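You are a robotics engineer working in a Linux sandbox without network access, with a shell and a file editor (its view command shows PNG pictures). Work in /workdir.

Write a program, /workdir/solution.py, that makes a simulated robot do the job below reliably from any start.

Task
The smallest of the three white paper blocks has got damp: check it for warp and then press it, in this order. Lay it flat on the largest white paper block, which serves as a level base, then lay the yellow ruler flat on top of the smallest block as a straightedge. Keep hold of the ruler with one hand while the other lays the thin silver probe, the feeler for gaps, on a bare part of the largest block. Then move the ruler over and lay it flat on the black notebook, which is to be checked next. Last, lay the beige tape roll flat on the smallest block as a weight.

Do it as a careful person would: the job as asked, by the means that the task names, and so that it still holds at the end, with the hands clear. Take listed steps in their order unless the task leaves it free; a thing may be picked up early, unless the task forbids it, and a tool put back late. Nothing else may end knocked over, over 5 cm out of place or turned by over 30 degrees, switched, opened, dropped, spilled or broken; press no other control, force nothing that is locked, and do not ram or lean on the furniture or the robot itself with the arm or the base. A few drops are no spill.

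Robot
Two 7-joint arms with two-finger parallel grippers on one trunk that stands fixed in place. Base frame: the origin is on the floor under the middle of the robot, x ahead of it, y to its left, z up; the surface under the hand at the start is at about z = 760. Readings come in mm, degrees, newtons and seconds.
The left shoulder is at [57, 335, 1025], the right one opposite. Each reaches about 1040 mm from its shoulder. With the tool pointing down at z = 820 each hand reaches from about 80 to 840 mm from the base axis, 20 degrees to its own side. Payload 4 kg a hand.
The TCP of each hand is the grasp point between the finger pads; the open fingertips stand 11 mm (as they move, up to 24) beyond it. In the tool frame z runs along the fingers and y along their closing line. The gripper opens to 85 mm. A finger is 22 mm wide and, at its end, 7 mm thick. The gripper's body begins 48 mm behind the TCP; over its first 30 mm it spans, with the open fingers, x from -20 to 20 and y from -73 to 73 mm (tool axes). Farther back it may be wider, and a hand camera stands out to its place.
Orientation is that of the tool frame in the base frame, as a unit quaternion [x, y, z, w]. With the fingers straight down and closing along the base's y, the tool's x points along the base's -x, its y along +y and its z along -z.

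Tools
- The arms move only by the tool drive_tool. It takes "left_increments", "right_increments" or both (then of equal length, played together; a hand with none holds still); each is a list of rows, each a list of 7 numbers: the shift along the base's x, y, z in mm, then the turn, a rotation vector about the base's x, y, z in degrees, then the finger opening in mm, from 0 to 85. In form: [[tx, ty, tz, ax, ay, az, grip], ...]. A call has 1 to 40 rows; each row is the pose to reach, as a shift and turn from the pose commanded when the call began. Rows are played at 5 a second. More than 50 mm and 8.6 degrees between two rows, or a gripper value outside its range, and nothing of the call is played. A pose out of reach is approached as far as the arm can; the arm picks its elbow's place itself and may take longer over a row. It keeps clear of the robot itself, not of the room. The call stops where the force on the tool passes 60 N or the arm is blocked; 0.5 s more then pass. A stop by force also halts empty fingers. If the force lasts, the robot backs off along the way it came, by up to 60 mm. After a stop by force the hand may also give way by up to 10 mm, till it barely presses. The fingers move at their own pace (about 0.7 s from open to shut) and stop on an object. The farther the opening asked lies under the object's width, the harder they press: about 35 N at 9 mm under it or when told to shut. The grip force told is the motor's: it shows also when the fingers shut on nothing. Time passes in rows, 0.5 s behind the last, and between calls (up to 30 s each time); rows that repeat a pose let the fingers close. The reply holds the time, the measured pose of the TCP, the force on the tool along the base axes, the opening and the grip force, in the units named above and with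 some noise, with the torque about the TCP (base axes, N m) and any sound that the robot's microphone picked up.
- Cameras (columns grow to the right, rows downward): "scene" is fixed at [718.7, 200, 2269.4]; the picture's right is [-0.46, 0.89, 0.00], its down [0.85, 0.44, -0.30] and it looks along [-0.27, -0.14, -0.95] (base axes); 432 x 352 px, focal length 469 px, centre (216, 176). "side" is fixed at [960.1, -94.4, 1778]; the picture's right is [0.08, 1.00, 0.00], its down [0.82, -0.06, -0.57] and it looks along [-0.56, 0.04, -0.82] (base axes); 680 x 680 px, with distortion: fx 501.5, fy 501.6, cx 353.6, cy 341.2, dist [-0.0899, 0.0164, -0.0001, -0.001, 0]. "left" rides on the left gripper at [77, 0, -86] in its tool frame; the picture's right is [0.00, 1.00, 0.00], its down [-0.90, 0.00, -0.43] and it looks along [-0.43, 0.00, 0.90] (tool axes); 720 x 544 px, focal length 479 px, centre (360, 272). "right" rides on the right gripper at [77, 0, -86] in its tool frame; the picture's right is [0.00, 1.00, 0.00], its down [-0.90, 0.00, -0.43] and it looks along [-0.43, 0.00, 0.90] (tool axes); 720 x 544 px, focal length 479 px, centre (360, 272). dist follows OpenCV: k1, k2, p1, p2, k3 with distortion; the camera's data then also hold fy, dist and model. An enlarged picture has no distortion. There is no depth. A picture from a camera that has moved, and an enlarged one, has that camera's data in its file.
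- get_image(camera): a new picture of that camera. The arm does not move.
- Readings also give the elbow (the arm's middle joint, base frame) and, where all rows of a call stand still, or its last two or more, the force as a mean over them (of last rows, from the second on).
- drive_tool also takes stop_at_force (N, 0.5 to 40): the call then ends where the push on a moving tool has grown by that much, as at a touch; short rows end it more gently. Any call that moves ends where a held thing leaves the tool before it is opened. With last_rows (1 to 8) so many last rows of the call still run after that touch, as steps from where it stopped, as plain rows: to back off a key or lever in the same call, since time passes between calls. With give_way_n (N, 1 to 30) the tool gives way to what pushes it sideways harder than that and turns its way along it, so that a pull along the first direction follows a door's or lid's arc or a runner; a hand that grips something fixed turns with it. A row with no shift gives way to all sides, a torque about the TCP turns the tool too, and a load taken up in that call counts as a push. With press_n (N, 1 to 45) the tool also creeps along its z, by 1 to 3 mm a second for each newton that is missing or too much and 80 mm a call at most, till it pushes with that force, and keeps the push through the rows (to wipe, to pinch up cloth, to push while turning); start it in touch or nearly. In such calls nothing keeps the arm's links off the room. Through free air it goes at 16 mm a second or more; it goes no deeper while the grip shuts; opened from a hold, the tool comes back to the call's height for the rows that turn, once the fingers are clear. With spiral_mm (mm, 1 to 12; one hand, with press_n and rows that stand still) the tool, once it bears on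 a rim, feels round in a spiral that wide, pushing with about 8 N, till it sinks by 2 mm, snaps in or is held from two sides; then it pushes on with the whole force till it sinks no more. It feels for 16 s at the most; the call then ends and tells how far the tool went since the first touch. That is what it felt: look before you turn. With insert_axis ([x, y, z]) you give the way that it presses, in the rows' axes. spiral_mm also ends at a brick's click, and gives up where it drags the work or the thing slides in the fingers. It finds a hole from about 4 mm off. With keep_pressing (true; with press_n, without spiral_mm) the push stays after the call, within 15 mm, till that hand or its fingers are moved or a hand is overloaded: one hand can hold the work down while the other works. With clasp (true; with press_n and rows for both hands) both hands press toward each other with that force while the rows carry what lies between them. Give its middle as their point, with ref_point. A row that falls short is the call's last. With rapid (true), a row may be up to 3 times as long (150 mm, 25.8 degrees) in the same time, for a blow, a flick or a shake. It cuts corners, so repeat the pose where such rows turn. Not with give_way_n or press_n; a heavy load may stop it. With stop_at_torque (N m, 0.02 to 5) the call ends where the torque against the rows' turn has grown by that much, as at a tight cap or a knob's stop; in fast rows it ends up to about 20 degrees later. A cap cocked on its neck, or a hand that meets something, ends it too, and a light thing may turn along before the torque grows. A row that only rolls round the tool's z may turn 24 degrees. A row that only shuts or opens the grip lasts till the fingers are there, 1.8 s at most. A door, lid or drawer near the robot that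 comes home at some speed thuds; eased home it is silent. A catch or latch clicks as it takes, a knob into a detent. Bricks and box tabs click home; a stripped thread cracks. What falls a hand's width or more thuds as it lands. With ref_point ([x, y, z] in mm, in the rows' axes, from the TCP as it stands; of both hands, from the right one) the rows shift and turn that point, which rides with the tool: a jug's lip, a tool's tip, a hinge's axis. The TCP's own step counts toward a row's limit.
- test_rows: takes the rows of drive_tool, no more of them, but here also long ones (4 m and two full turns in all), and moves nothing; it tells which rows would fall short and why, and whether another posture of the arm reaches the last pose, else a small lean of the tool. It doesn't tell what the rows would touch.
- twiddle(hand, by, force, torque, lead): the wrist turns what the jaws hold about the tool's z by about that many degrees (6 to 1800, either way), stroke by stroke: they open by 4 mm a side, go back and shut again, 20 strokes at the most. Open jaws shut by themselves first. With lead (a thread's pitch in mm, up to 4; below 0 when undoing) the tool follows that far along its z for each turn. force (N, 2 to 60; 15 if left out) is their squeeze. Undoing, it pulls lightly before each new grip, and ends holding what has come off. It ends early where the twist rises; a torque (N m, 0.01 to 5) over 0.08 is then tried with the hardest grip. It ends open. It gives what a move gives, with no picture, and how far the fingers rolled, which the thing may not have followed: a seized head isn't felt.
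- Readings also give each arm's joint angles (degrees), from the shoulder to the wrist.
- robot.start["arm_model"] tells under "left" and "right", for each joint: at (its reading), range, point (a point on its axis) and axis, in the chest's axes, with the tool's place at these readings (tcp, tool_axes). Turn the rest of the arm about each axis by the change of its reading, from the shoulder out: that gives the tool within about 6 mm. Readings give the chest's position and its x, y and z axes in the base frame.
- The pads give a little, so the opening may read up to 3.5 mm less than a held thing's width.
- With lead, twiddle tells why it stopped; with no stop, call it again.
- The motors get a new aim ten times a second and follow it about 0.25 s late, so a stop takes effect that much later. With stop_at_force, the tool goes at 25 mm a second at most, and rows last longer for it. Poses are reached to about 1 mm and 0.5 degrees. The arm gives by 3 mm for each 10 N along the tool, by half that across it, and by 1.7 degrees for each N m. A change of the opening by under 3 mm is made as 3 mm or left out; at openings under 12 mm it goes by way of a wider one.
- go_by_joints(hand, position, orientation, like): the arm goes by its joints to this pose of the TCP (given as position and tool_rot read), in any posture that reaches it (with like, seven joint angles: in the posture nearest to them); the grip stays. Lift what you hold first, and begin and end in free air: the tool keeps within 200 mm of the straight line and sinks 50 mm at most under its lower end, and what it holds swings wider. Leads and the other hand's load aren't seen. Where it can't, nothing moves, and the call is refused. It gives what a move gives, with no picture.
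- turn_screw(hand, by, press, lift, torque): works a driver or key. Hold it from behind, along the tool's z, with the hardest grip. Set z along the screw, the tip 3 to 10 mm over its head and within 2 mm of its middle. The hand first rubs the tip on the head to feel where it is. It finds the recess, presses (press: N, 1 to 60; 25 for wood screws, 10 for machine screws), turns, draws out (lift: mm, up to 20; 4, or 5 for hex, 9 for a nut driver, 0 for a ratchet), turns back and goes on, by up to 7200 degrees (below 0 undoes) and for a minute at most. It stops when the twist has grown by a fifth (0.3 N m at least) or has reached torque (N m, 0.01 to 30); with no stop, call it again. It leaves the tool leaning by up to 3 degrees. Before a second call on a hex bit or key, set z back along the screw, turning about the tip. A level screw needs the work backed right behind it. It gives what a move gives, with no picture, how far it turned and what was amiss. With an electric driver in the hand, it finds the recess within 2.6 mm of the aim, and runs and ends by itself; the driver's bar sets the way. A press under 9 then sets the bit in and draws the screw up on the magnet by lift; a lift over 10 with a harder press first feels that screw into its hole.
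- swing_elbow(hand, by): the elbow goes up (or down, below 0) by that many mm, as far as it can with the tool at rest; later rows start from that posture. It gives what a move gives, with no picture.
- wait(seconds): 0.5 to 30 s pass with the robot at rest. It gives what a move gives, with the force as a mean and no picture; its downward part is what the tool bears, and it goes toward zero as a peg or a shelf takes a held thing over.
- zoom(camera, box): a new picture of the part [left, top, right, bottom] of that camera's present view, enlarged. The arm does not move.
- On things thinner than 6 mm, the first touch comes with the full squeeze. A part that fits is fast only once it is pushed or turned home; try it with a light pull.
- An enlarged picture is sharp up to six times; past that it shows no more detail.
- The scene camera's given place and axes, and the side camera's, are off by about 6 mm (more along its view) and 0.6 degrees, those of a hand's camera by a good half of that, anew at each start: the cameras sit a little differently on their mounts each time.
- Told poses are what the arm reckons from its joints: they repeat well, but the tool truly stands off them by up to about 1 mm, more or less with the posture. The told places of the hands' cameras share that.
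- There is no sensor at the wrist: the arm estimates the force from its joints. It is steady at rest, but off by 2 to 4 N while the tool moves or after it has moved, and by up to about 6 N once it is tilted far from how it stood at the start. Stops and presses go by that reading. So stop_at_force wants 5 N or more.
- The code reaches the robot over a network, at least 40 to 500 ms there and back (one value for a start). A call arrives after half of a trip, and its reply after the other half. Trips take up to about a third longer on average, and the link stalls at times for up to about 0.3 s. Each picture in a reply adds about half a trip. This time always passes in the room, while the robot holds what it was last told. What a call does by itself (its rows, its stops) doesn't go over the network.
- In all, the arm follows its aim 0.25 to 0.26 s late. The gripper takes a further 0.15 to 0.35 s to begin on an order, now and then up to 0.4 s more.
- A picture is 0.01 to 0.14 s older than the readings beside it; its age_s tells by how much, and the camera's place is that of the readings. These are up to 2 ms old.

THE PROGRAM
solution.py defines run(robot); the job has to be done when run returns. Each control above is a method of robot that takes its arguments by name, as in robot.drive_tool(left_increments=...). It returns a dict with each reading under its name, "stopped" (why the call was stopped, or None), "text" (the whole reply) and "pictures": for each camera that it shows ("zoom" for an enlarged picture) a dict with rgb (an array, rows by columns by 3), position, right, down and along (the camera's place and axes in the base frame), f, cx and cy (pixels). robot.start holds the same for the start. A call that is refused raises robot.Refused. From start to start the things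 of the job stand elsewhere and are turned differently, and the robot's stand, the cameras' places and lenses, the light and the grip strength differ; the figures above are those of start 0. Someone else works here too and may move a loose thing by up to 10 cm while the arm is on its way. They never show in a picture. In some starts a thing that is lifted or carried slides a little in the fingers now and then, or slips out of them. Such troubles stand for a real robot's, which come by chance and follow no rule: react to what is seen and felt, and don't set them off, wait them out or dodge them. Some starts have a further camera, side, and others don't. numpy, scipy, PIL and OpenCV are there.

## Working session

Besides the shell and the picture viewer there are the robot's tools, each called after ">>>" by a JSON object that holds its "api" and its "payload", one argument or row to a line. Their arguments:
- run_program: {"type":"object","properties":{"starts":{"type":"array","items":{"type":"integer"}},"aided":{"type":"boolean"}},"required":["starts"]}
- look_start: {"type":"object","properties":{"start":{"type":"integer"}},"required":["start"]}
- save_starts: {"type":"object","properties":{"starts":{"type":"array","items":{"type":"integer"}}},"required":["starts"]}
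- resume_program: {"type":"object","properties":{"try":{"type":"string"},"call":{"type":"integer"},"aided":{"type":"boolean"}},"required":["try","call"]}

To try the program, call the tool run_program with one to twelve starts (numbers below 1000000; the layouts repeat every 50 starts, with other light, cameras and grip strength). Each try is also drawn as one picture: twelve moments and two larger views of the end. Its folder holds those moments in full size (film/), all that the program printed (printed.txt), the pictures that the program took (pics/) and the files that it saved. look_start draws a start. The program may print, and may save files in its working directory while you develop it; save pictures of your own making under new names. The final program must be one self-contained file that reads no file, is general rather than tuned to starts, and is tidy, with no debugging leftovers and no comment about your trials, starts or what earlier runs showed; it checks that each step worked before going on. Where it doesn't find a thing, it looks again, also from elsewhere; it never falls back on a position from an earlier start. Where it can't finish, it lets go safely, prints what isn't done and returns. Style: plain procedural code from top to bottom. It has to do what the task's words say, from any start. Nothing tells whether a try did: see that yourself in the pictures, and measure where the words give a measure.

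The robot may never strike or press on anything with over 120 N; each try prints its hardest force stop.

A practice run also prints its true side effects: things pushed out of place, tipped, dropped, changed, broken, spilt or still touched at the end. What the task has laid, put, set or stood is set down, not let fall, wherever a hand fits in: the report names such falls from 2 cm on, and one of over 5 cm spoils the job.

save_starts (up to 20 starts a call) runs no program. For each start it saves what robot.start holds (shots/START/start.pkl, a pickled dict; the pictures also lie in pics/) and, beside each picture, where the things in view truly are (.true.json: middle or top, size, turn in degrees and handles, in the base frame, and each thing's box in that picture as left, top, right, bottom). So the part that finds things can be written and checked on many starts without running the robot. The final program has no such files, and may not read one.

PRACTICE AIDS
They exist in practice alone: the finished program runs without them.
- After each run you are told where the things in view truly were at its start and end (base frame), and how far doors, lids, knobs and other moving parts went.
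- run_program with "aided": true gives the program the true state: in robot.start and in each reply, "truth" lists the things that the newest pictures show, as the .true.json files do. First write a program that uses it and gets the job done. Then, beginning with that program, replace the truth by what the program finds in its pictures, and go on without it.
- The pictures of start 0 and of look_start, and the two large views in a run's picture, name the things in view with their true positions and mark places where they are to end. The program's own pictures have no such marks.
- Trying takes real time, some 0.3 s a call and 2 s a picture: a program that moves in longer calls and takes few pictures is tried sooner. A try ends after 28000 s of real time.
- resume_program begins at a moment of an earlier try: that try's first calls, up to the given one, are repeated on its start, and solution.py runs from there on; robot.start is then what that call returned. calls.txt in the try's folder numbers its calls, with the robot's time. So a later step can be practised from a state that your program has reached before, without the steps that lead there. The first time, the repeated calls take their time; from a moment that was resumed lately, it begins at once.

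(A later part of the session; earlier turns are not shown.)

```bash
cd /workdir && cat src/b_sight.py src/c_find.py
```

```text
# ---------------------------------------------------------------- pictures

def camera_frame(view):
    """The camera's place and axes, after its measured mounting error."""
    turn = Rotation.from_rotvec(view.mount[3:], degrees=True).as_matrix()
    return view.origin + view.mount[:3] @ view.axes, turn.T @ view.axes


def project(view, points):
    origin, axes = camera_frame(view)
    seen = (np.asarray(points, float) - origin) @ axes.T
    return view.centre + view.focal * seen[..., :2] / np.maximum(seen[..., 2:], 1.0)


def unproject(view, pixels, z):
    """Base x and y of pixels that show points at height z."""
    origin, axes = camera_frame(view)
    rays = at_height((pixels - view.centre) / view.focal, 1.0) @ axes
    return origin[:2] + rays[:, :2] * ((z - origin[2]) / rays[:, 2])[:, None]


def blank_out(mask, view, points):
    pixels = np.clip(project(view, points), -5000, 5000).astype(np.int32)
    cv2.fillConvexPoly(mask, cv2.convexHull(pixels), 0.0)


def box_corners(x, y, z):
    return np.stack(np.meshgrid(x, y, z), axis=-1).reshape(-1, 3).astype(float)


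def hide_robot(job, view):
    """Mark the parts of a picture that fingers, loads and the other arm may cover."""
    for hand in SIDE:
        tcp, tool = position(job, hand), rotation(job, hand)
        inner, tip = gap(job, hand) / 2 - 5.0, tip_length(gap(job, hand))
        parts = []
        for side in (-1, 1):
            parts.append(box_corners([-17, 18], side * np.array([inner, inner + 25]), [tip - 50, tip + 2]))
            parts.append(box_corners([-20, 20], side * np.array([inner, 78]), [-60, tip - 42]))
        if job.held[hand] in ("ruler", "probe"):
            half = SIZE[job.held[hand]][1] / 2 + 5.0
            parts.append(box_corners([-170, 120], [-half, half], [tip - 6, tip]))
        if hand != view.hand:
            parts.append(box_corners([-55, 95], [-60, 60], [-HAND_LENGTH - 50, -60]))
        for part in parts:
            blank_out(view.clear, view, tcp + tool.apply(part))
    for name in {"small block", "tape"} & set(job.held.values()):
        blank_out(view.clear, view, solid(name, job.places[name], grow=5.0))


def take_view(job, hand):
    picture = job.robot.get_image(camera=hand)["pictures"][hand]
    rgb = cv2.GaussianBlur(np.asarray(picture["rgb"], np.float32), (0, 0), 0.8)
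    view = SimpleNamespace(
        hand=hand, rgb=rgb, clear=np.ones(rgb.shape[:2], np.float32), mount=job.mount[hand],
        origin=np.array(picture["position"], float), focal=picture["f"],
        axes=np.array([picture["right"], picture["down"], picture["along"]], float),
        centre=np.array([picture["cx"], picture["cy"]]) - 0.5, likeness={})
    hide_robot(job, view)
    return view


def sample(image, pixels):
    return cv2.remap(image, pixels.astype(np.float32), None, cv2.INTER_LINEAR)


def grid(box, cell):
    x, y = np.arange(box[0], box[1], cell), np.arange(box[2], box[3], cell)
    return np.stack(np.meshgrid(x, y, indexing="ij"), axis=-1)


def ramp(value, zero, one):
    return np.clip((value - zero) / (one - zero), 0.0, 1.0)


def matness(rgb):
    """How much each pixel looks like the teal desk mat, lit or in shadow."""
    red, green, blue = np.moveaxis(rgb, -1, 0)
    return ramp((np.minimum(green, blue * 1.3) - red) / (green + red + 12.0), 0.1, 0.22)


# ------------------------------------------------------- the map of the desk

def map_cells(points):
    """Columns and rows of base points in the desk's map, which has a cell a millimetre."""
    return (np.asarray(points) - [MAP_BOX[0], MAP_BOX[2]])[..., ::-1]


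def paint(cells, name, place, value, grow=0.0):
    corners = map_cells(to_base(place, footprint(name, grow)))
    cv2.fillConvexPoly(cells, np.round(corners).astype(np.int32), value)
    if name == "tape" and value:
        centre = np.round(map_cells(place[:2])).astype(int).tolist()
        cv2.circle(cells, centre, int(SIZE[name][0] / 2 - TAPE_WALL), 0, -1)


def bare_mat(job, views):
    """Which cells of the map the views show, past the job's things, and which of them as bare mat."""
    cells = at_height(grid(MAP_BOX, 1.0), TABLE + 2.0)
    shown, bare = np.zeros((2, *cells.shape[:2]), bool)
    for view in views:
        clear = view.clear.copy()
        for name, place in job.places.items():
            blank_out(clear, view, solid(name, place, grow=3.0))
        pixels = project(view, cells)
        in_view = sample(clear, pixels) > 0.99
        shown |= in_view
        bare |= in_view & (sample(matness(view.rgb), pixels) > 0.5)
    return shown, bare


def outline_desk(job, views):
    """Keep the extent of the mat: the flush rim and the floor beyond it are in no one's way."""
    bare = cv2.morphologyEx(bare_mat(job, views)[1].astype(np.uint8), cv2.MORPH_OPEN, np.ones((15, 15), np.uint8))
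    if not bare.any():
        raise RuntimeError("the desk is not to be seen")
    mat = cv2.fillConvexPoly(np.zeros_like(bare), cv2.convexHull(cv2.findNonZero(bare)), 1)
    job.mat = cv2.erode(mat, np.ones((17, 17), np.uint8))


def update_map(job, views):
    """Note where the views show clutter: whatever is neither mat nor one of the job's things."""
    shown, bare = bare_mat(job, views)
    job.clutter[shown] = ~bare[shown]
    for name, place in job.places.items():
        paint(job.clutter, name, place, 0, grow=4.0 + 0.5 * SIZE[name][2])


def room_around(job, name, z):
    """Each map cell's distance from the nearest thing, the named one aside, that stands higher than z."""
    taken = cv2.morphologyEx(job.clutter & job.mat, cv2.MORPH_OPEN, np.ones((3, 3), np.uint8))
    for other, place in job.places.items():
        if other != name and other not in job.held.values() and top_of(job, other) > z + 1.0:
            paint(taken, other, place, 1)
    return cv2.distanceTransform(1 - taken, cv2.DIST_L2, 5) - cv2.distanceTransform(taken, cv2.DIST_L2, 5)


def clearance(room, points):
    columns, rows = np.round(map_cells(points)).astype(int).T
    return room[np.clip(rows, 0, room.shape[0] - 1), np.clip(columns, 0, room.shape[1] - 1)].min()


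# ------------------------------------------------------- recognising things

def likeness(view, name):
    """A picture that is high on the named thing and drops at its rim. One unit is a faint edge."""
    kind = name.split()[-1]
    if kind not in view.likeness:
        red, green, blue = np.moveaxis(view.rgb, -1, 0)
        darkest, brightest = view.rgb.min(axis=-1), view.rgb.max(axis=-1)
        if kind == "block":
            value = darkest / 2.5
        elif kind == "ruler":
            value = ((red + green) / 2 - blue) / 20.0
        elif kind == "tape":
            value = (red - blue) / 7.0
        elif kind == "notebook":
            value = 5.0 * ramp((brightest - darkest) / (brightest + 12.0), 0.42, 0.15) * ramp(brightest, 150.0, 100.0)
        else:
            size = 2 * int(11.0 * view.focal / (view.origin[2] - TABLE)) + 1
            ground = cv2.medianBlur(view.rgb.astype(np.uint8), size)
            value = 6.0 * np.tanh(np.abs(np.log((view.rgb + 25.0) / (ground + 25.5))).max(axis=-1) / 0.4)
        view.likeness[kind] = value.astype(np.float32)
    return view.likeness[kind]


def rim(name):
    """Points round a thing's outline and their outward normals, in its own axes."""
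    u, v = SIZE[name][0] / 2, SIZE[name][1] / 2
    if name == "tape":
        normals = heading(np.arange(0.0, 360.0, 6.0)).T
        return np.vstack([u * normals, (u - TAPE_WALL) * normals[::2]]), np.vstack([normals, -normals[::2]])
    lines = []
    for side in (-1, 1):
        if name == "probe":
            lines += [((4 - u, side * v), (u - 12, side * v), (0, side)),
                      ((u + 6, side), (u + NEEDLE - 5, side), (0, side)), ((-u, -1), (-u, 1), (-1, 0))]
        else:
            lines += [((6 - u, side * v), (u - 6, side * v), (0, side)), ((side * u, 6 - v), (side * u, v - 6), (side, 0))]
    points = [np.linspace(start, end, int(np.linalg.norm(np.subtract(end, start)) / 5) + 2) for start, end, _ in lines]
    normals = [np.tile(line[2], (len(part), 1)) for line, part in zip(lines, points)]
    return np.vstack(points), np.vstack(normals).astype(float)


def outline_height(name):
    return SIZE[name][2] / (2 if name in ("probe", "tape", "ruler") else 1)


def find_edges(view, name, place, reach):
    """Look across each point of the rim for the edge that lies within reach of it."""
    points, normals = rim(name)
    points, normals = to_base(place, points), to_base(place, normals) - place[:2]
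    z = np.full(len(points), place[3] + outline_height(name))
    if name in ("tape", "ruler"):
        z = place[3] + SIZE[name][2] * (np.sum(normals * (view.origin[:2] - points), axis=1) < 0.0)
    offsets = np.arange(-reach - 2.0, reach + 2.1, 0.5)
    lattice = (points[:, None, None] + offsets[:, None, None] * normals[:, None, None]
               + np.linspace(-4.0, 4.0, 7)[:, None] * (normals @ [[0, 1], [-1, 0]])[:, None, None])
    pixels = project(view, at_height(lattice, z[:, None, None])).reshape(len(points), -1, 2)
    profile = sample(likeness(view, name), pixels).reshape(lattice.shape[:3]).mean(axis=2)
    drop = (profile[:, :-4] + profile[:, 1:-3] - profile[:, 3:-1] - profile[:, 4:])[:, 1:-1] / 2
    offsets = offsets[3:-3]
    appeal = np.log1p(np.maximum(drop, 0.0)) * np.exp(-0.5 * (offsets / reach) ** 2)
    peak = np.pad((drop[:, 1:-1] > drop[:, :-2]) & (drop[:, 1:-1] >= drop[:, 2:]), ((0, 0), (1, 1)))
    best = np.clip(np.argmax(appeal * peak, axis=1), 1, len(offsets) - 2)
    before, top, after = (drop[np.arange(len(points)), best + step] for step in (-1, 0, 1))
    offset = offsets[best] + np.clip(0.25 * (after - before) / np.maximum(2 * top - before - after, 1e-6), -0.3, 0.3)
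    shown = sample(view.clear, pixels).min(axis=1) > 0.99
    found = shown & (top > 0.8) & peak.any(axis=1)
    return SimpleNamespace(view=view, name=name, shown=shown, found=found, offset=offset, z=z[found],
                           pixels=project(view, at_height(points + offset[:, None] * normals, z))[found],
                           points=rim(name)[0][found], normals=rim(name)[1][found])


def misfit(edges, place):
    """How far each edge that was found lies outside the rim of a thing at this place."""
    seen = to_thing(place, unproject(edges.view, edges.pixels, edges.z))
    return np.sum((seen - edges.points) * edges.normals, axis=1)


def fit_place(job, name, views, guess, reaches=(8.0, 4.0, 3.0)):
    """Settle a guess on the edges in the views. Also gives the shares of the rim that are seen and that agree."""
    place = np.array(guess, float)
    for reach in reaches:
        place[3] = support_under(job, name, place[:2])
        edges = [find_edges(view, name, place, reach) for view in views]

        def residuals(change):
            moved = place + [*change, 0.0]
            return np.concatenate([misfit(part, moved) for part in edges] + [0.3 * change])

        place[:3] += least_squares(residuals, np.zeros(3), loss="cauchy", f_scale=reach / 4, max_nfev=30).x
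        place[2] = guess[2] if name == "tape" else place[2]
    edges = [find_edges(view, name, place, 4.0) for view in views]
    shown = np.array([part.shown for part in edges])
    agree = np.array([part.found & (np.abs(part.offset) < SLACK.get(name, 1.5)) for part in edges])
    return place, shown.any(axis=0).mean(), agree.sum() / max(shown.sum(), 1)


def contrast(image, shown, blur):
    """Where an image stands above or under its surroundings, from -1 to 1."""
    around = cv2.GaussianBlur(image * shown, (0, 0), blur) / (cv2.GaussianBlur(shown, (0, 0), blur) + 1e-6)
    return np.tanh(image - around) * shown


def template(name, angle, cell, blur):
    """The contrast that the thing alone would give, turned by angle."""
    length, width, _ = SIZE[name]
    size = cell * np.ceil((np.abs(to_base(np.array([0, 0, angle]), footprint(name))).max(axis=0) / cell + 2 * blur))
    u, v = np.moveaxis(to_thing(np.array([0, 0, angle]), grid((-size[0], size[0] + 0.1, -size[1], size[1] + 0.1), cell)), -1, 0)
    outside = np.maximum(np.abs(u) - length / 2, np.abs(v) - width / 2)
    if name == "tape":
        outside = np.abs(np.hypot(u, v) - (width - TAPE_WALL) / 2) - TAPE_WALL / 2
    if name == "probe":
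        outside = np.minimum(outside, np.maximum(np.abs(u - (length + NEEDLE) / 2) - NEEDLE / 2, np.abs(v) - 1.0))
    inside = ramp(outside, cell / 2, -cell / 2).astype(np.float32)
    return inside - cv2.GaussianBlur(inside, (0, 0), blur)


def likely_places(job, name, views, box, count):
    """The places in a box where the views, laid flat on the desk, look most like the thing."""
    cell, blur = (1.5, 3.0) if name == "probe" else (2.0, 2.5)
    cells = grid(box, cell)
    z = job.places[name][3] if name in job.places else TABLE
    pixels = [project(view, at_height(cells, z + outline_height(name))) for view in views]
    shown = [(sample(view.clear, part) > 0.99).astype(np.float32) for view, part in zip(views, pixels)]
    picture = sum(contrast(sample(likeness(view, name), part), mask, blur) for view, part, mask in zip(views, pixels, shown))
    picture, seen = picture / np.maximum(sum(shown), 1.0), np.minimum(sum(shown), 1.0)
    angles = np.arange(0.0, {"tape": 1.0, "probe": 360.0}.get(name, 180.0), np.round(500.0 / max(SIZE[name][0], 170.0), 1))
    best, best_angle = np.full((2, *cells.shape[:2]), -1.0)
    for angle in angles:
        kernel = template(name, angle, cell, blur)
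        weight = cv2.filter2D(seen, -1, np.abs(kernel), borderType=cv2.BORDER_CONSTANT) + 0.4 * np.abs(kernel).sum()
        score = cv2.filter2D(picture, -1, kernel, borderType=cv2.BORDER_CONSTANT) / weight
        best_angle[score > best] = angle
        best = np.maximum(best, score)
    places = []
    for _ in range(count):
        top = np.unravel_index(np.argmax(best), best.shape)
        places.append(np.array([*cells[top], best_angle[top], z]))
        best[np.linalg.norm(cells - cells[top], axis=-1) < 20.0] = -1.0
    return places


def recognise(job, name, views, near=None):
    """Search the views for a thing, near a point or all over the desk, and note its place."""
    span = SIZE[name][0] / 2 + 190.0
    box = MAP_BOX if near is None else (near[0] - span, near[0] + span, near[1] - span, near[1] + span)
    fits = [fit_place(job, name, views, guess) for guess in likely_places(job, name, views, box, 5)]
    place, seen, agree = max(fits, key=lambda fit: fit[2] * min(fit[1], 0.8))
    job.last_fit = (seen, agree, sorted(round(f[2] * min(f[1], 0.8), 2) for f in fits))
    if agree < 0.72 or seen * agree < 0.58:
        return False
    job.places[name] = place
    return True


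def confirm(job, name, views):
    """Whether the views, which may show only part of a thing, bear out its place. Refines that place."""
    place, seen, agree = fit_place(job, name, views, job.places[name])
    job.last_fit = (seen, agree)
    if agree < 0.65 or seen < 0.15:
        return False
    job.places[name] = place
    return True


def calibrate(job, views):
    """Measure how each hand's camera sits on its mount, from things that are seen from several sides."""
    names = ["large block", "small block", "ruler", "tape"]
    places = np.array([likely_places(job, name, views, MAP_BOX, 1)[0] for name in names])
    spread = np.tile([3.5, 3.5, 3.5, 0.35, 0.35, 0.35], 2)

    def residuals(values, edges):
        job.mount["left"][:], job.mount["right"][:] = values[:6], values[6:12]
        moved = places + at_height(values[12:].reshape(-1, 3), 0.0)
        misfits = [misfit(part, moved[names.index(part.name)]) for part in edges]
        return np.concatenate(misfits + [values[:12] / spread, 0.1 * values[12:]])

    for reach in (14.0, 8.0, 4.0, 3.0):
        edges = [find_edges(view, name, place, reach) for name, place in zip(names, places) for view in views]
        start = np.concatenate([job.mount["left"], job.mount["right"], np.zeros(3 * len(names))])
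        values = least_squares(residuals, start, args=(edges,), loss="cauchy", f_scale=reach / 3, max_nfev=20).x
        residuals(values, edges)
        places[:, :3] += values[12:].reshape(-1, 3)
```

```bash
cd /workdir && cat src/d_look.py src/h_truth.py src/h_log.py
```

```text
# ----------------------------------------------------------------- looking

def lookout_pose(hand, point, turn=0.0, height=LOOKOUT):
    """A pose from which the hand's camera has this point of the table in the clear part of its view."""
    yaw = bearing(point - SHOULDER[hand][:2]) + SIDE[hand] * (10.0 + turn)
    pose = (at_height(point - (0.3 * height - 77.0) * heading(yaw), TABLE + height - 86.0), yaw, 0.0)
    outward = heading(bearing(pose[0][:2] - SHOULDER[hand][:2]))
    for _ in range(40):
        if not in_reach(hand, pose):
            pose[0][:2] -= 10.0 * outward * np.sign(np.linalg.norm(pose[0][:2] - SHOULDER[hand][:2]) - 300.0)
    return pose


def survey(job, hands, farther=0.0):
    """Views of the whole near part of the desk, from the hands named."""
    views = []
    for x, y, yaw in ((380.0, 150.0, -10.0), (480.0, 190.0, 90.0), (380.0, 520.0, 25.0)):
        job.grip.update(dict.fromkeys(hands, OPEN))
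        travel(job, {hand: (np.array([x + farther, y * SIDE[hand], TABLE + 370.0]), yaw * SIDE[hand], 0.0) for hand in hands})
        views += [take_view(job, hand) for hand in hands]
    return views


def find(job, hand, name):
    """Look for a thing from high up: where it was last, then from other sides, then all over the desk."""
    views = []
    job.grip[hand] = OPEN
    if name in job.places:
        last = job.places[name][:2]
        for shift, turn, height in ((0.0, 0.0, LOOKOUT), (0.0, 80.0, LOOKOUT), (-70.0, 30.0, 300.0), (70.0, 0.0, 300.0)):
            travel(job, {hand: lookout_pose(hand, last + [shift, 0.0], turn, height)})
            views.append(take_view(job, hand))
            if recognise(job, name, views[-1:], last) or (len(views) > 1 and recognise(job, name, views, last)):
                update_map(job, views)
                return
    hands = [other for other in SIDE if not holds(job, other)]
    views = survey(job, hands, farther=70.0)
    if not recognise(job, name, views):
        raise RuntimeError(f"the {name} is not to be found")
    update_map(job, views)
    for other in hands:
        park(job, other)


def find_under_load(job, hand, name):
    """Look for a thing from several places at carrying height, so that the load is never high up."""
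    load, last, views = job.held[hand], job.places[name][:2], []
    frame = np.array([*last, job.yaw[hand]])
    for offset in ((10, 0), (110, -60), (110, 60), (10, 90), (-80, 60), (-80, -60), (10, -90)):
        point = to_base(frame, offset)
        if load == "small block":
            clasp_move(job, at_height(point - job.places[load][:2], 0.0))
        else:
            travel(job, {hand: carry_pose(job, hand, point, job.yaw[hand])})
        if not holds(job, hand):
            return
        views += [take_view(job, other) for other in (SIDE if load == "small block" else [hand])]
        if recognise(job, name, views, last):
            return
    raise RuntimeError(f"the {name} is not to be found")


def still_there(job, name, *hands):
    """Take a close look from where the hands stand: is the thing where it was?"""
    return confirm(job, name, [take_view(job, hand) for hand in hands])


def locate(job, hand, *names):
    """Look down on things where they should be, the lowest first, and search for any that is not there."""
    job.grip[hand] = OPEN
    travel(job, {hand: lookout_pose(hand, np.mean([job.places[name][:2] for name in names], axis=0), height=380.0)})
    views = [take_view(job, hand)]
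    for name in names:
        if not confirm(job, name, views, least_seen=0.6):
            find(job, hand, name)

def from_truth(job,name):
    t=DEV['truth'].get(TNAME[name])
    if t is None: return None
    p=tplace(name,t); p[3]=support_under(job,name,p[:2]); return p
def recognise(job,name,views,near=None):
    p=from_truth(job,name)
    if any(job.held.values()) and near is not None and len(views)<(6 if job.held['right']=='small block' else 4) and views[-1].origin[2]<950: return False
    if p is not None: job.places[name]=p
    return p is not None
def calibrate(job,views): pass
def confirm(job,name,views,least_seen=0):
    p=from_truth(job,name)
    ok=np.linalg.norm(p[:2]-job.places[name][:2])<8
    if ok: job.places[name]=p
    return ok

# ======== development harness ========
import pickle, sys, time, builtins, traceback
DEV={'truth':{}, 'n':0, 'views':[], 'calls':[], 'last':{}}
TNAME={'large block':'large paper block','small block':'postcard block','notebook':'notebook','ruler':'ruler','probe':'stirring probe','tape':'masking tape'}
_log=open('log.txt','w')
def log(*a):
    builtins.print(*a,file=_log,flush=True)
def print(*a):
    log('PRINT',*a); builtins.print(*a)
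def tplace(name,t):
    yaw=t['yaw']+(90 if name=='notebook' else 0); c=np.array(t['centre'][:2],float)
    if name=='probe': c=c-22*heading(yaw)
    return np.array([*c,yaw,t['centre'][2]-{'large block':5,'small block':5,'notebook':6,'ruler':1.4,'probe':3.6,'tape':12.4}[name]])
def _truth(r):
    for t in r.get('truth') or []:
        if t['name'] in TNAME.values():
            o=DEV['truth'].get(t['name'])
            if o and (np.linalg.norm(np.array(o['centre'])-t['centre'])>1.5 or abs(o['tilt']-t['tilt'])>1 or abs(wrap(o['yaw']-t['yaw']))>1.5):
                log('        >>',t['name'],t['centre'],t['yaw'],'tilt',t['tilt'])
            DEV['truth'][t['name']]=t
_drive=drive
def drive(job,rows,**o):
    s=_drive(job,rows,**o); r=job.now; DEV['n']+=1
    who=[f.name for f in traceback.extract_stack()[:-1] if f.name not in('move','travel','drive','w')][-1]
    log(f"    {DEV['n']} t{r['time']} {who}",*[f"|{h[0]} {r[h+'_position']} y{job.yaw[h]:.0f} F{r[h+'_contact_force']} g{r[h+'_finger_gap']}" +f" j{r[h+'_joint angles'][6]:.0f}" for h in rows],
        (s or '').replace('the force on the tool changed by as much as was asked','touch').split('; the commanded')[0], *[l for l in r['text'].splitlines() if any(k in l for k in ('short','sound','heard','thud'))])
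    _truth(r); return s
_take=take_view
def take_view(job,hand):
    g=job.robot.get_image; box={}
    class P:
        def get_image(self,**k): box['r']=g(**k); return box['r']
    rb=job.robot; job.robot=P()
    try: v=_take(job,hand)
    finally: job.robot=rb
    DEV['n']+=1; _truth(box['r']); p=box['r']['pictures'][hand]
    who=[f.name for f in traceback.extract_stack()[:-1] if f.name not in('w','<listcomp>')][-3:]
    rec=dict(hand=hand,pic={k:(cv2.imencode('.png',np.asarray(x))[1] if k=='rgb' else x) for k,x in p.items()},now={k:x for k,x in job.now.items() if k not in('pictures','truth','text')},
             held=dict(job.held),truth=dict(DEV['truth']),who=who,places={k:x.copy() for k,x in job.places.items()},subject=DEV.get('subject'),mount=job.mount[hand].copy())
    v.index=len(DEV['views']); DEV['views'].append(rec); log('    view',v.index,hand,who[-1],DEV.get('subject'))
    return v
def _wrap(fn):
    f=globals()[fn]
    def w(job,*a,**k):
        names=[x for x in a if isinstance(x,str) and x in SIZE]
        if names: DEV['subject']=names[0]
        quiet=fn in('confirm','recognise','choose_grip','still_there')
        if not quiet: log(fn,*[x for x in a if isinstance(x,str)])
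        before={n:p.copy() for n,p in job.places.items()}; t0=time.process_time(); r=f(job,*a,**k)
        if fn in('confirm','recognise','recognise_all'):
            for n in (names or SIZE):
                t=DEV['truth'].get(TNAME[n]); p=job.places.get(n)
                e=None if t is None or p is None else p-tplace(n,t)
                if e is not None: e[2]=0 if n=='tape' else wrap(e[2],360 if n=='probe' else 180)
                log('  ',fn,n,bool(r) if names else n in r,None if p is None else np.round(p,1).tolist(),'ERR',None if e is None else np.round(e,1).tolist(),f'cpu {time.process_time()-t0:.1f}',getattr(job,'last_fit',''))
            DEV['calls'].append(dict(fn=fn,name=names[0],views=[v.index for v in a[1]],before=before,ok=r,args=a[2:],kw=k,truth=dict(DEV['truth'])))
        elif fn=='calibrate': log('   mounts',np.round(job.mount['left'],1),np.round(job.mount['right'],1),f'cpu {time.process_time()-t0:.1f}')
        elif fn=='choose_grip':
            log('   grip',names[0],'mid',np.round(r.middle,1),'turn',r.turn,'open',getattr(r,'opening',None),'free',round(float(clearance(room_around(job,names[0],job.places[names[0]][3]),to_base(job.places[names[0]],r.fingers))),1))
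        elif fn in('try_pinch','try_clasp','lay_on','slide_free'): log('  ->',fn,r)
        return r
    globals()[fn]=w
for _f in 'survey calibrate find find_under_load unwind locate still_there confirm recognise choose_grip slide_free try_pinch pick_up lay_on try_clasp move_onto give_up'.split(): _wrap(_f)
_run=run
def run(robot):
    _truth(robot.start); DEV['t0']=dict(DEV['truth'])
    try: _run(robot)
    finally:
        pickle.dump(DEV['views'],open('views.pkl','wb')); pickle.dump(DEV['calls'],open('calls.pkl','wb'))
```

```bash
cd /workdir && cat src/e_job.py
```

```text
# -------------------------------------------------------- choosing the grips

def pinch(name, along, aside, opening, turn=0.0):
    """A one-handed grip: its middle and yaw in the thing's axes, and the room that the fingers need."""
    fingers = np.vstack([patch(-12, 12, opening / 2, opening / 2 + 13), patch(-12, 12, -opening / 2 - 13, -opening / 2)])
    middle = to_base(np.array([0.0, 0.0, turn]), [along, aside])
    return SimpleNamespace(middle=middle, turn=turn, opening=opening, cost=0.0,
                           fingers=to_base(np.array([*middle, turn]), fingers))


def grips_on(name):
    """All the ways to take a thing, each with a cost for being off balance or a tight fit."""
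    length, width, _ = SIZE[name]
    grips = []
    if name == "small block":
        for turn, half in ((0.0, length / 2), (90.0, width / 2)):
            for aside in (0.0, -12.0, 12.0):
                grip = SimpleNamespace(middle=aside * heading(turn + 90), turn=turn, half=half, cost=abs(aside) / 4)
                fingers = np.vstack([patch(half + 4, half + 26, -12, 12), patch(-half - 26, -half - 4, -12, 12)])
                grip.fingers = to_base(np.array([*grip.middle, turn]), fingers)
                grips.append(grip)
    elif name == "tape":
        for turn in np.arange(0.0, 360.0, 20.0):
            grips.append(pinch(name, 0.0, (width - TAPE_WALL) / 2, TAPE_WALL + 18.0, turn))
    else:
        for along in (0.0, -12.0, 12.0, -24.0, 24.0):
            for play, aside in ((6.0, 0.0), (4.0, 0.0), (4.0, -1.5), (4.0, 1.5)):
                grips.append(pinch(name, along, aside, width + 2 * play))
                grips[-1].cost = abs(along) / 8 + (6.0 - play) / 2 + abs(aside) / 2
    return grips


def pinch_pose(hand, place, grip, z):
    point = to_base(place, grip.middle)
    return at_height(point, z + tip_length(grip.opening)), easy_yaw(hand, point, place[2] + grip.turn), 0.0


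def clasp_poses(middle, line, half, z):
    """Both shut hands leaning in on a block, their tips half its span from its middle and at height z."""
    poses = {}
    for hand, side in SIDE.items():
        yaw, lean = line - 90.0, -side * CLASP_LEAN
        inner, outer = attitude(yaw, lean).apply([[0.0, -7.0 * side, 24.0], [0.0, 7.0 * side, 24.0]])
        poses[hand] = (at_height(middle + side * half * heading(line) - inner[:2], z - outer[2]), yaw, lean)
    return poses


def clasp_line(place, grip):
    """The direction from the right hand to the left one."""
    return 105.0 + wrap(place[2] + grip.turn - 105.0, 180.0)


def grip_merit(job, hand, name, place, grip, room):
    """Room for the fingers less the grip's cost; under zero the grip is of no use."""
    free = clearance(room, to_base(place, grip.fingers))
    cost = grip.cost
    if name == "small block":
        line = clasp_line(place, grip)
        poses = clasp_poses(to_base(place, grip.middle), line, grip.half + 12.0, place[3])
        if not 45.0 < line < 150.0 or not all(in_reach(side, pose) for side, pose in poses.items()):
            return -100.0
        cost += abs(line - 100.0) / 15
    else:
        pose = pinch_pose(hand, place, grip, HOVER)
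        if not in_reach(hand, pose):
            return -100.0
        if name == "tape":
            cost += abs(wrap(bearing(pose[0][:2] - place[:2]) + 130.0)) / 30
    return 20.0 + min(free, 8.0) - cost if free >= 1.0 else free - 1.0 - cost / 10


def best_grip(job, hand, name, place, room):
    grips = grips_on(name)
    merits = [grip_merit(job, hand, name, place, grip, room) for grip in grips]
    return max(merits), grips[int(np.argmax(merits))]


def slide_free(job, hand, name, room):
    """Press a thing that is hemmed in with the shut fingertips, and slide it to where it can be taken."""
    place = job.places[name]
    length, width, _ = SIZE[name]
    body = to_base(place, patch(-length / 2, length / 2, -width / 2, width / 2, step=6.0))
    least = min(2.0, clearance(room, body) - 1.0)
    choices = []
    for way in heading(place[2] + np.arange(0.0, 360.0, 30.0)).T:
        for distance in (8.0, 16.0, 24.0, 36.0, 48.0, 64.0):
            shifted = place + [*(distance * way), 0.0, 0.0]
            if clearance(room, body + distance * way) < least or clearance(job.mat, to_base(shifted, patch(-15, 15, -15, 15))) == 0:
                break
            choices.append((best_grip(job, hand, name, shifted, room)[0] - distance / 10, *(distance * way)))
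    if not choices or max(choices)[0] < 0.0:
        return False
    shift = np.array(max(choices)[1:])
    job.grip[hand] = 0.0
    above = (at_height(place[:2], HOVER + tip_length(0.0)), easy_yaw(hand, place, place[2] + 90.0), 0.0)
    if travel(job, {hand: above}) and still_there(job, name, hand):
        if abs(touch_down(job, hand, top_of(job, name)) - top_of(job, name)) < 3.0:
            shares = [0.0, 0.0, 0.0, *np.linspace(0.0, 1.0, int(np.linalg.norm(shift) / 4) + 2)]
            drive(job, {hand: [[*(share * shift), 0, 0, 0, 0, 0] for share in shares]}, press_n=8.0)
            job.places[name] = place + [*shift, 0.0, 0.0]
        move(job, {hand: at_level(job, hand, HOVER)}, step=15.0)
    return True


def choose_grip(job, hand, name):
    """The best grip on a thing, after sliding it clear of its neighbours if need be."""
    for slides_left in (2, 1, 0):
        room = room_around(job, name, job.places[name][3])
        merit, grip = best_grip(job, hand, name, job.places[name], room)
        if merit > 0.0 or name == "tape" or not slides_left or not slide_free(job, hand, name, room):
            break
        find(job, hand, name)
    if merit <= -100.0:
        raise RuntimeError(f"the {name} is out of reach")
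    return grip


# ------------------------------------------------------ carrying in one hand

def shut_on(job, hand, name, surface):
    """Shut the fingers on a thing; on a thin one with their tips bearing lightly on the surface beside it."""
    level = surface + (4.0 if name == "tape" else -1.0)
    drive(job, {hand: [[0, 0, level + tip_length(grip_width(name)) - position(job, hand)[2], 0, 0, 0, job.grip[hand]]]})
    set_grip(job, hand, max(0.0, grip_width(name) - 12.0))
    take_load(job, hand, name)
    seat = job.seat[hand]
    seat[3] = surface - tip_height(job, hand)
    if name == "tape":
        seat[:2] = 0.0, np.sign(seat[1]) * (SIZE[name][1] - TAPE_WALL) / 2
    else:
        seat[1:3] = 0.0, 180.0 * np.round(seat[2] / 180.0)


def try_pinch(job, hand, name, grip):
    """Come down round a thing, feel for the surface, see that it is between the fingers, and lift it."""
    job.grip[hand] = grip.opening
    if not (travel(job, {hand: pinch_pose(hand, job.places[name], grip, HOVER)}) and still_there(job, name, hand)):
        return False
    place = job.places[name]
    if not move(job, {hand: pinch_pose(hand, place, grip, max(CARRY, top_of(job, name) + 15.0))}, step=15.0):
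        return False
    surface = touch_down(job, hand, place[3])
    if surface > place[3] + 2.5:
        print(f"The fingers met something beside the {name}.")
        return False
    if not still_there(job, name, hand):
        return False
    shut_on(job, hand, name, surface)
    if holds(job, hand):
        move(job, {hand: at_level(job, hand, CARRY - job.seat[hand][3])}, step=8.0)
    return holds(job, hand) == name


def pick_up(job, hand, name):
    for _ in range(TRIES):
        if try_pinch(job, hand, name, choose_grip(job, hand, name)):
            return
        job.grip[hand] = max(job.grip[hand], grip_width(name) + 8.0)
        move(job, {hand: at_level(job, hand, max(HOVER, tip_height(job, hand)))}, step=15.0)
        find(job, hand, name)
    raise RuntimeError(f"the {name} could not be picked up")


def carry_pose(job, hand, point, yaw, lean=0.0):
    """The pose that carries the middle of the hand's load over a point."""
    seat = job.seat[hand]
    tips = at_height(point - to_base(np.array([0.0, 0.0, yaw]), seat[:2]), CARRY - seat[3])
    return tips - attitude(yaw, lean).apply([0.0, 0.0, tip_length(gap(job, hand))]), yaw, lean


def lay_on(job, hand, base, plan):
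    """Carry the load to where plan says on the base and lower it till it rests, keeping the grip.

    False if either hand lost its load on the way.
    """
    loads = list(job.held.values())
    for _ in range(TRIES):
        arrived = travel(job, {hand: plan(job)})
        if [holds(job, other) for other in SIDE] != loads:
            return False
        if still_there(job, base, hand):
            expected = top_of(job, base) - job.seat[hand][3]
            if arrived and travel(job, {hand: plan(job)}) and abs(touch_down(job, hand, expected) - expected) < 5.0:
                if holds(job, hand) and still_there(job, base, hand):
                    return True
            elif holds(job, hand):
                print(f"The {job.held[hand]} did not come to rest on the {base}.")
        if [holds(job, other) for other in SIDE] != loads:
            return False
        find_under_load(job, hand, base)
        if not holds(job, hand):
            return False
    raise RuntimeError(f"the {job.held[hand]} could not be laid on the {base}")


# ---------------------------------------------------------- where things go

def probe_spot(job, way):
    return job.places["large block"][:2] + (SIZE["large block"][0] / 2 - 32.0) * heading(way)


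def small_block_goal(job, grip):
    """Place for the small block: square on the large one, at the end that leaves the other to the right hand."""
    large = job.places["large block"]
    axis = 80.0 + wrap(large[2] - 80.0, 180.0)
    if not in_reach("right", (at_height(probe_spot(job, axis + 180.0), CARRY), 0.0, 0.0)):
        axis += 180.0
    line = 92.0 + wrap(axis - 92.0, 90.0)
    lengthwise = abs(wrap(line - grip.turn - axis, 180.0)) < 45.0
    return np.array([*(large[:2] + (40.0 if lengthwise else 50.0) * heading(axis)), line - grip.turn])


def bare_end(job):
    """The direction from the small block to the roomier end of the large one."""
    large = job.places["large block"]
    return large[2] + (180.0 if to_thing(large, job.places["small block"][:2])[0] > 0.0 else 0.0)


def ruler_on_block(job):
    way = bare_end(job)
    point = job.places["small block"][:2] - 6.0 * heading(way)
    return carry_pose(job, "left", point, easy_yaw("left", point, way + 90.0))


def probe_on_block(job):
    """Across the large block's bare end, with the right hand leaning away from the left one."""
    way = bare_end(job)
    point = probe_spot(job, way)
    yaw = easy_yaw("right", point, way + 90.0)
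    point = point - NEEDLE / 2 * heading(yaw + job.seat["right"][2])
    poses = [carry_pose(job, "right", point, yaw, lean * np.sign(wrap(yaw - way))) for lean in (10.0, 5.0, 0.0)]
    return next((pose for pose in poses if in_reach("right", pose)), poses[-1])


def ruler_on_notebook(job):
    """Along the notebook, off its spiral, and with the ends clear of the things around it."""
    notebook = job.places["notebook"]
    room = room_around(job, "notebook", top_of(job, "notebook"))
    length, width, _ = SIZE["ruler"]
    body = patch(-length / 2, length / 2, -width / 2, width / 2)
    choices = []
    for turn in (0.0, -10.0, 10.0, -20.0, 20.0):
        for along in (0.0, -12.0, 12.0, -24.0, 24.0):
            place = np.array([*to_base(notebook, [along, 0.0]), notebook[2] + turn])
            choices.append((min(clearance(room, to_base(place, body)), 15.0) - abs(turn) / 4 - abs(along) / 4, *place))
    point, yaw = np.array(max(choices)[1:3]), max(choices)[3]
    return carry_pose(job, "left", point, easy_yaw("left", point, yaw))


def tape_on_block(job):
    point = job.places["small block"][:2]
    return carry_pose(job, "right", point, easy_yaw("right", point, job.yaw["right"], 360.0))


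# --------------------------------------------------- carrying in both hands

def clasp_move(job, shift, turn=0.0, step=10.0, settle=2):
    """Shift and turn the small block, which the hands press between them."""
    count = int(np.clip(np.ceil(max(np.linalg.norm(shift) / step, abs(turn) / 2.5)), 1, 40 - settle))
    shares = [0.5 - 0.5 * np.cos(np.pi * min(1.0, (row + 1) / count)) for row in range(count + settle)]
    rows = [[*(share * np.asarray(shift)), 0.0, 0.0, share * turn, 0.0] for share in shares]
    middle = (position(job, "left") - position(job, "right")) / 2
    drive(job, {"left": rows, "right": rows}, clasp=True, press_n=CLASP_FORCE, ref_point=middle.tolist())


def unclasp(job):
    """Set the small block down if it is still held, ease both hands off sideways and lift them."""
    if holds(job, "right"):
        place = job.places["small block"]
        under = max(support_under(job, "small block", point) for point in to_base(place, footprint("small block", -8.0)))
        clasp_move(job, [0.0, 0.0, under - 1.0 - place[3]], step=3.0)
        drop_load(job, "right")
    way = at_height(heading(bearing(position(job, "left") - position(job, "right"))), 0.0)
    drive(job, {hand: [[*(side * out * way), 0, 0, 0, 0] for out in range(4, 25, 4)] for hand, side in SIDE.items()})
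    move(job, {hand: at_level(job, hand, HOVER) for hand in SIDE}, step=15.0)


def try_clasp(job, grip):
    """Bring the shut hands down on two sides of the small block, press it between them and lift it."""
    job.grip.update(left=0.0, right=0.0)
    place = job.places["small block"]
    if not travel(job, clasp_poses(to_base(place, grip.middle), clasp_line(place, grip), grip.half + 5.0, HOVER)):
        return False
    if not still_there(job, "small block", "left", "right"):
        return False
    place = job.places["small block"]
    middle, line = to_base(place, grip.middle), clasp_line(place, grip)
    move(job, clasp_poses(middle, line, grip.half + 4.0, place[3] + 28.0), step=15.0)
    beside = clasp_poses(middle, line, grip.half + 4.0, place[3] + 1.5)
    for _ in range(3):
        if move(job, beside, step=3.0, stop_at_force=7.0):
            break
    if any(position(job, hand)[2] > pose[0][2] + 2.0 for hand, pose in beside.items()):
        print("A hand met something beside the small block.")
        return False
    if not still_there(job, "small block", "left", "right"):
        return False
    job.clasp_span = 2 * grip.half
    clasp_move(job, np.zeros(3), settle=14)
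    take_load(job, "right", "small block")
    if holds(job, "right"):
        clasp_move(job, [0.0, 0.0, CARRY - 4.0 - job.places["small block"][3]], step=4.0)
    if not holds(job, "right"):
        unclasp(job)
    return job.held["right"] is not None


def carry_to_large_block(job, grip):
    """Bring the clasped block over its place, and see that the large block is still under it."""
    seen = False
    for _ in range(2 * TRIES):
        goal, place = small_block_goal(job, grip), job.places["small block"]
        shift, turn = goal[:2] - place[:2], wrap(goal[2] - place[2], 180.0)
        if np.linalg.norm(shift) > 4.0 or abs(turn) > 2.5:
            clasp_move(job, at_height(shift, 0.0), turn)
            seen = seen and np.linalg.norm(shift) < 20.0
        elif seen:
            return
        else:
            seen = still_there(job, "large block", "left", "right")
            if not seen:
                find_under_load(job, "right", "large block")
        if not holds(job, "right"):
            return


# ---------------------------------------------------------------- the steps

def small_block_is_laid(job):
    corners = to_base(job.places["small block"], footprint("small block"))
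    along = to_thing(job.places["large block"], corners)[:, 0]
    bare = SIZE["large block"][0] / 2 - min(along.max(), -along.min())
    return lies_within(job, corners, "large block", margin=1.0) and bare > 75.0


def probe_is_laid(job):
    points = to_base(job.places["probe"], patch(-SIZE["probe"][0] / 2, SIZE["probe"][0] / 2 + NEEDLE, 0.0, 0.0))
    touches = any(lies_within(job, point, "small block", margin=-6.0) for point in points)
    return lies_within(job, points, "large block") and not touches


def ruler_is_laid(job):
    return lies_within(job, job.places["ruler"][:2], "notebook", margin=40.0)


def tape_is_laid(job):
    return lies_within(job, job.places["tape"][:2], "small block", margin=35.0)


def lay_small_block(job):
    """The block is wider than a gripper opens, so both hands carry it between them."""
    for _ in range(TRIES):
        if small_block_is_laid(job):
            return
        grip = choose_grip(job, "right", "small block")
        if try_clasp(job, grip):
            carry_to_large_block(job, grip)
            unclasp(job)
        travel(job, {hand: at_level(job, hand, HOVER) for hand in SIDE})
        park(job, "left")
        locate(job, "right", "large block", "small block")
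    raise RuntimeError("the small block could not be laid on the large one")


def hold_ruler_on_block(job, regrip):
    """Lay the ruler on the small block and keep it pressed there. A ruler taken up askew is let lie flat first."""
    if not lay_on(job, "left", "small block", ruler_on_block):
        return False
    if regrip:
        surface = tip_height(job, "left")
        drop_load(job, "left")
        set_grip(job, "left", grip_width("ruler") + 8.0)
        surface = touch_down(job, "left", top_of(job, "small block"))
        shut_on(job, "left", "ruler", surface)
    drive(job, {"left": [[0, 0, -1.5, 0, 0, 0, job.grip["left"]]]})
    return holds(job, "left") == "ruler"


def check_for_warp(job):
    """Hold the ruler on the small block with the left hand while the right one lays the probe."""
    ruler_picks = 0
    for _ in range(TRIES + 2):
        if not holds(job, "right"):
            park(job, "left")
            pick_up(job, "right", "probe")
        park(job, "right")
        if not holds(job, "left"):
            pick_up(job, "left", "ruler")
            ruler_picks += 1
        if not (holds(job, "right") and hold_ruler_on_block(job, regrip=ruler_picks > 1)):
            continue
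        if holds(job, "right") and lay_on(job, "right", "large block", probe_on_block) and holds(job, "left"):
            let_go(job, "right", CARRY + 6.0)
            laid = holds(job, "left") and still_there(job, "probe", "right") and probe_is_laid(job)
            park(job, "right")
            if laid:
                return
        elif not holds(job, "right"):
            park(job, "right")
    raise RuntimeError("the probe could not be laid while the ruler was held")


def move_onto(job, hand, name, base, plan, is_laid):
    """Lay a thing on a base, let go, and see that it lies there."""
    for _ in range(TRIES):
        if not holds(job, hand):
            pick_up(job, hand, name)
        laid = lay_on(job, hand, base, plan)
        if laid:
            let_go(job, hand)
        locate(job, hand, base, name)
        if laid and is_laid(job):
            park(job, hand)
            return
    raise RuntimeError(f"the {name} could not be laid on the {base}")


def give_up(job):
    """Set down whatever is held where it is, and take the hands away."""
    if holds(job, "right") == "small block":
        unclasp(job)
    for hand in SIDE:
        if holds(job, hand):
            touch_down(job, hand, TABLE)
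            let_go(job, hand)
    for hand in SIDE:
        park(job, hand)


def run(robot):
    job = SimpleNamespace(
        robot=robot, now=robot.start, places={}, seat={}, clasp_span=0.0,
        clutter=np.ones(grid(MAP_BOX, 1.0).shape[:2], np.uint8), mat=None,
        mount={hand: np.zeros(6) for hand in SIDE}, grip=dict.fromkeys(SIDE, OPEN),
        yaw=dict.fromkeys(SIDE, 0.0), held=dict.fromkeys(SIDE))
    steps = ["lay the small block on the large one", "hold the ruler on it and lay the probe",
             "lay the ruler on the notebook", "lay the tape on the small block"]
    done = 0
    try:
        for hand in SIDE:
            if job.now[hand + "_joint angles"][6] < 0.0:
                unwind(job, hand)
        views = survey(job, list(SIDE))
        outline_desk(job, views)
        calibrate(job, views)
        missing = [name for name in SIZE if not recognise(job, name, views)]
        update_map(job, views)
        for name in missing:
            find(job, "right", name)

        for _ in range(3):
            done = 0
            lay_small_block(job)
            done = 1
            check_for_warp(job)
            done = 2
            move_onto(job, "left", "ruler", "notebook", ruler_on_notebook, ruler_is_laid)
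            locate(job, "right", "large block", "small block", "probe")
            if small_block_is_laid(job) and probe_is_laid(job):
                break
        else:
            raise RuntimeError("the small block or the probe does not stay on the large block")
        done = 3
        move_onto(job, "right", "tape", "small block", tape_on_block, tape_is_laid)
        print("Done.")
    except (RuntimeError, robot.Refused) as reason:
        print(f"Stopped: {reason}. Not done: {'; '.join(steps[done:])}.")
        give_up(job)
```

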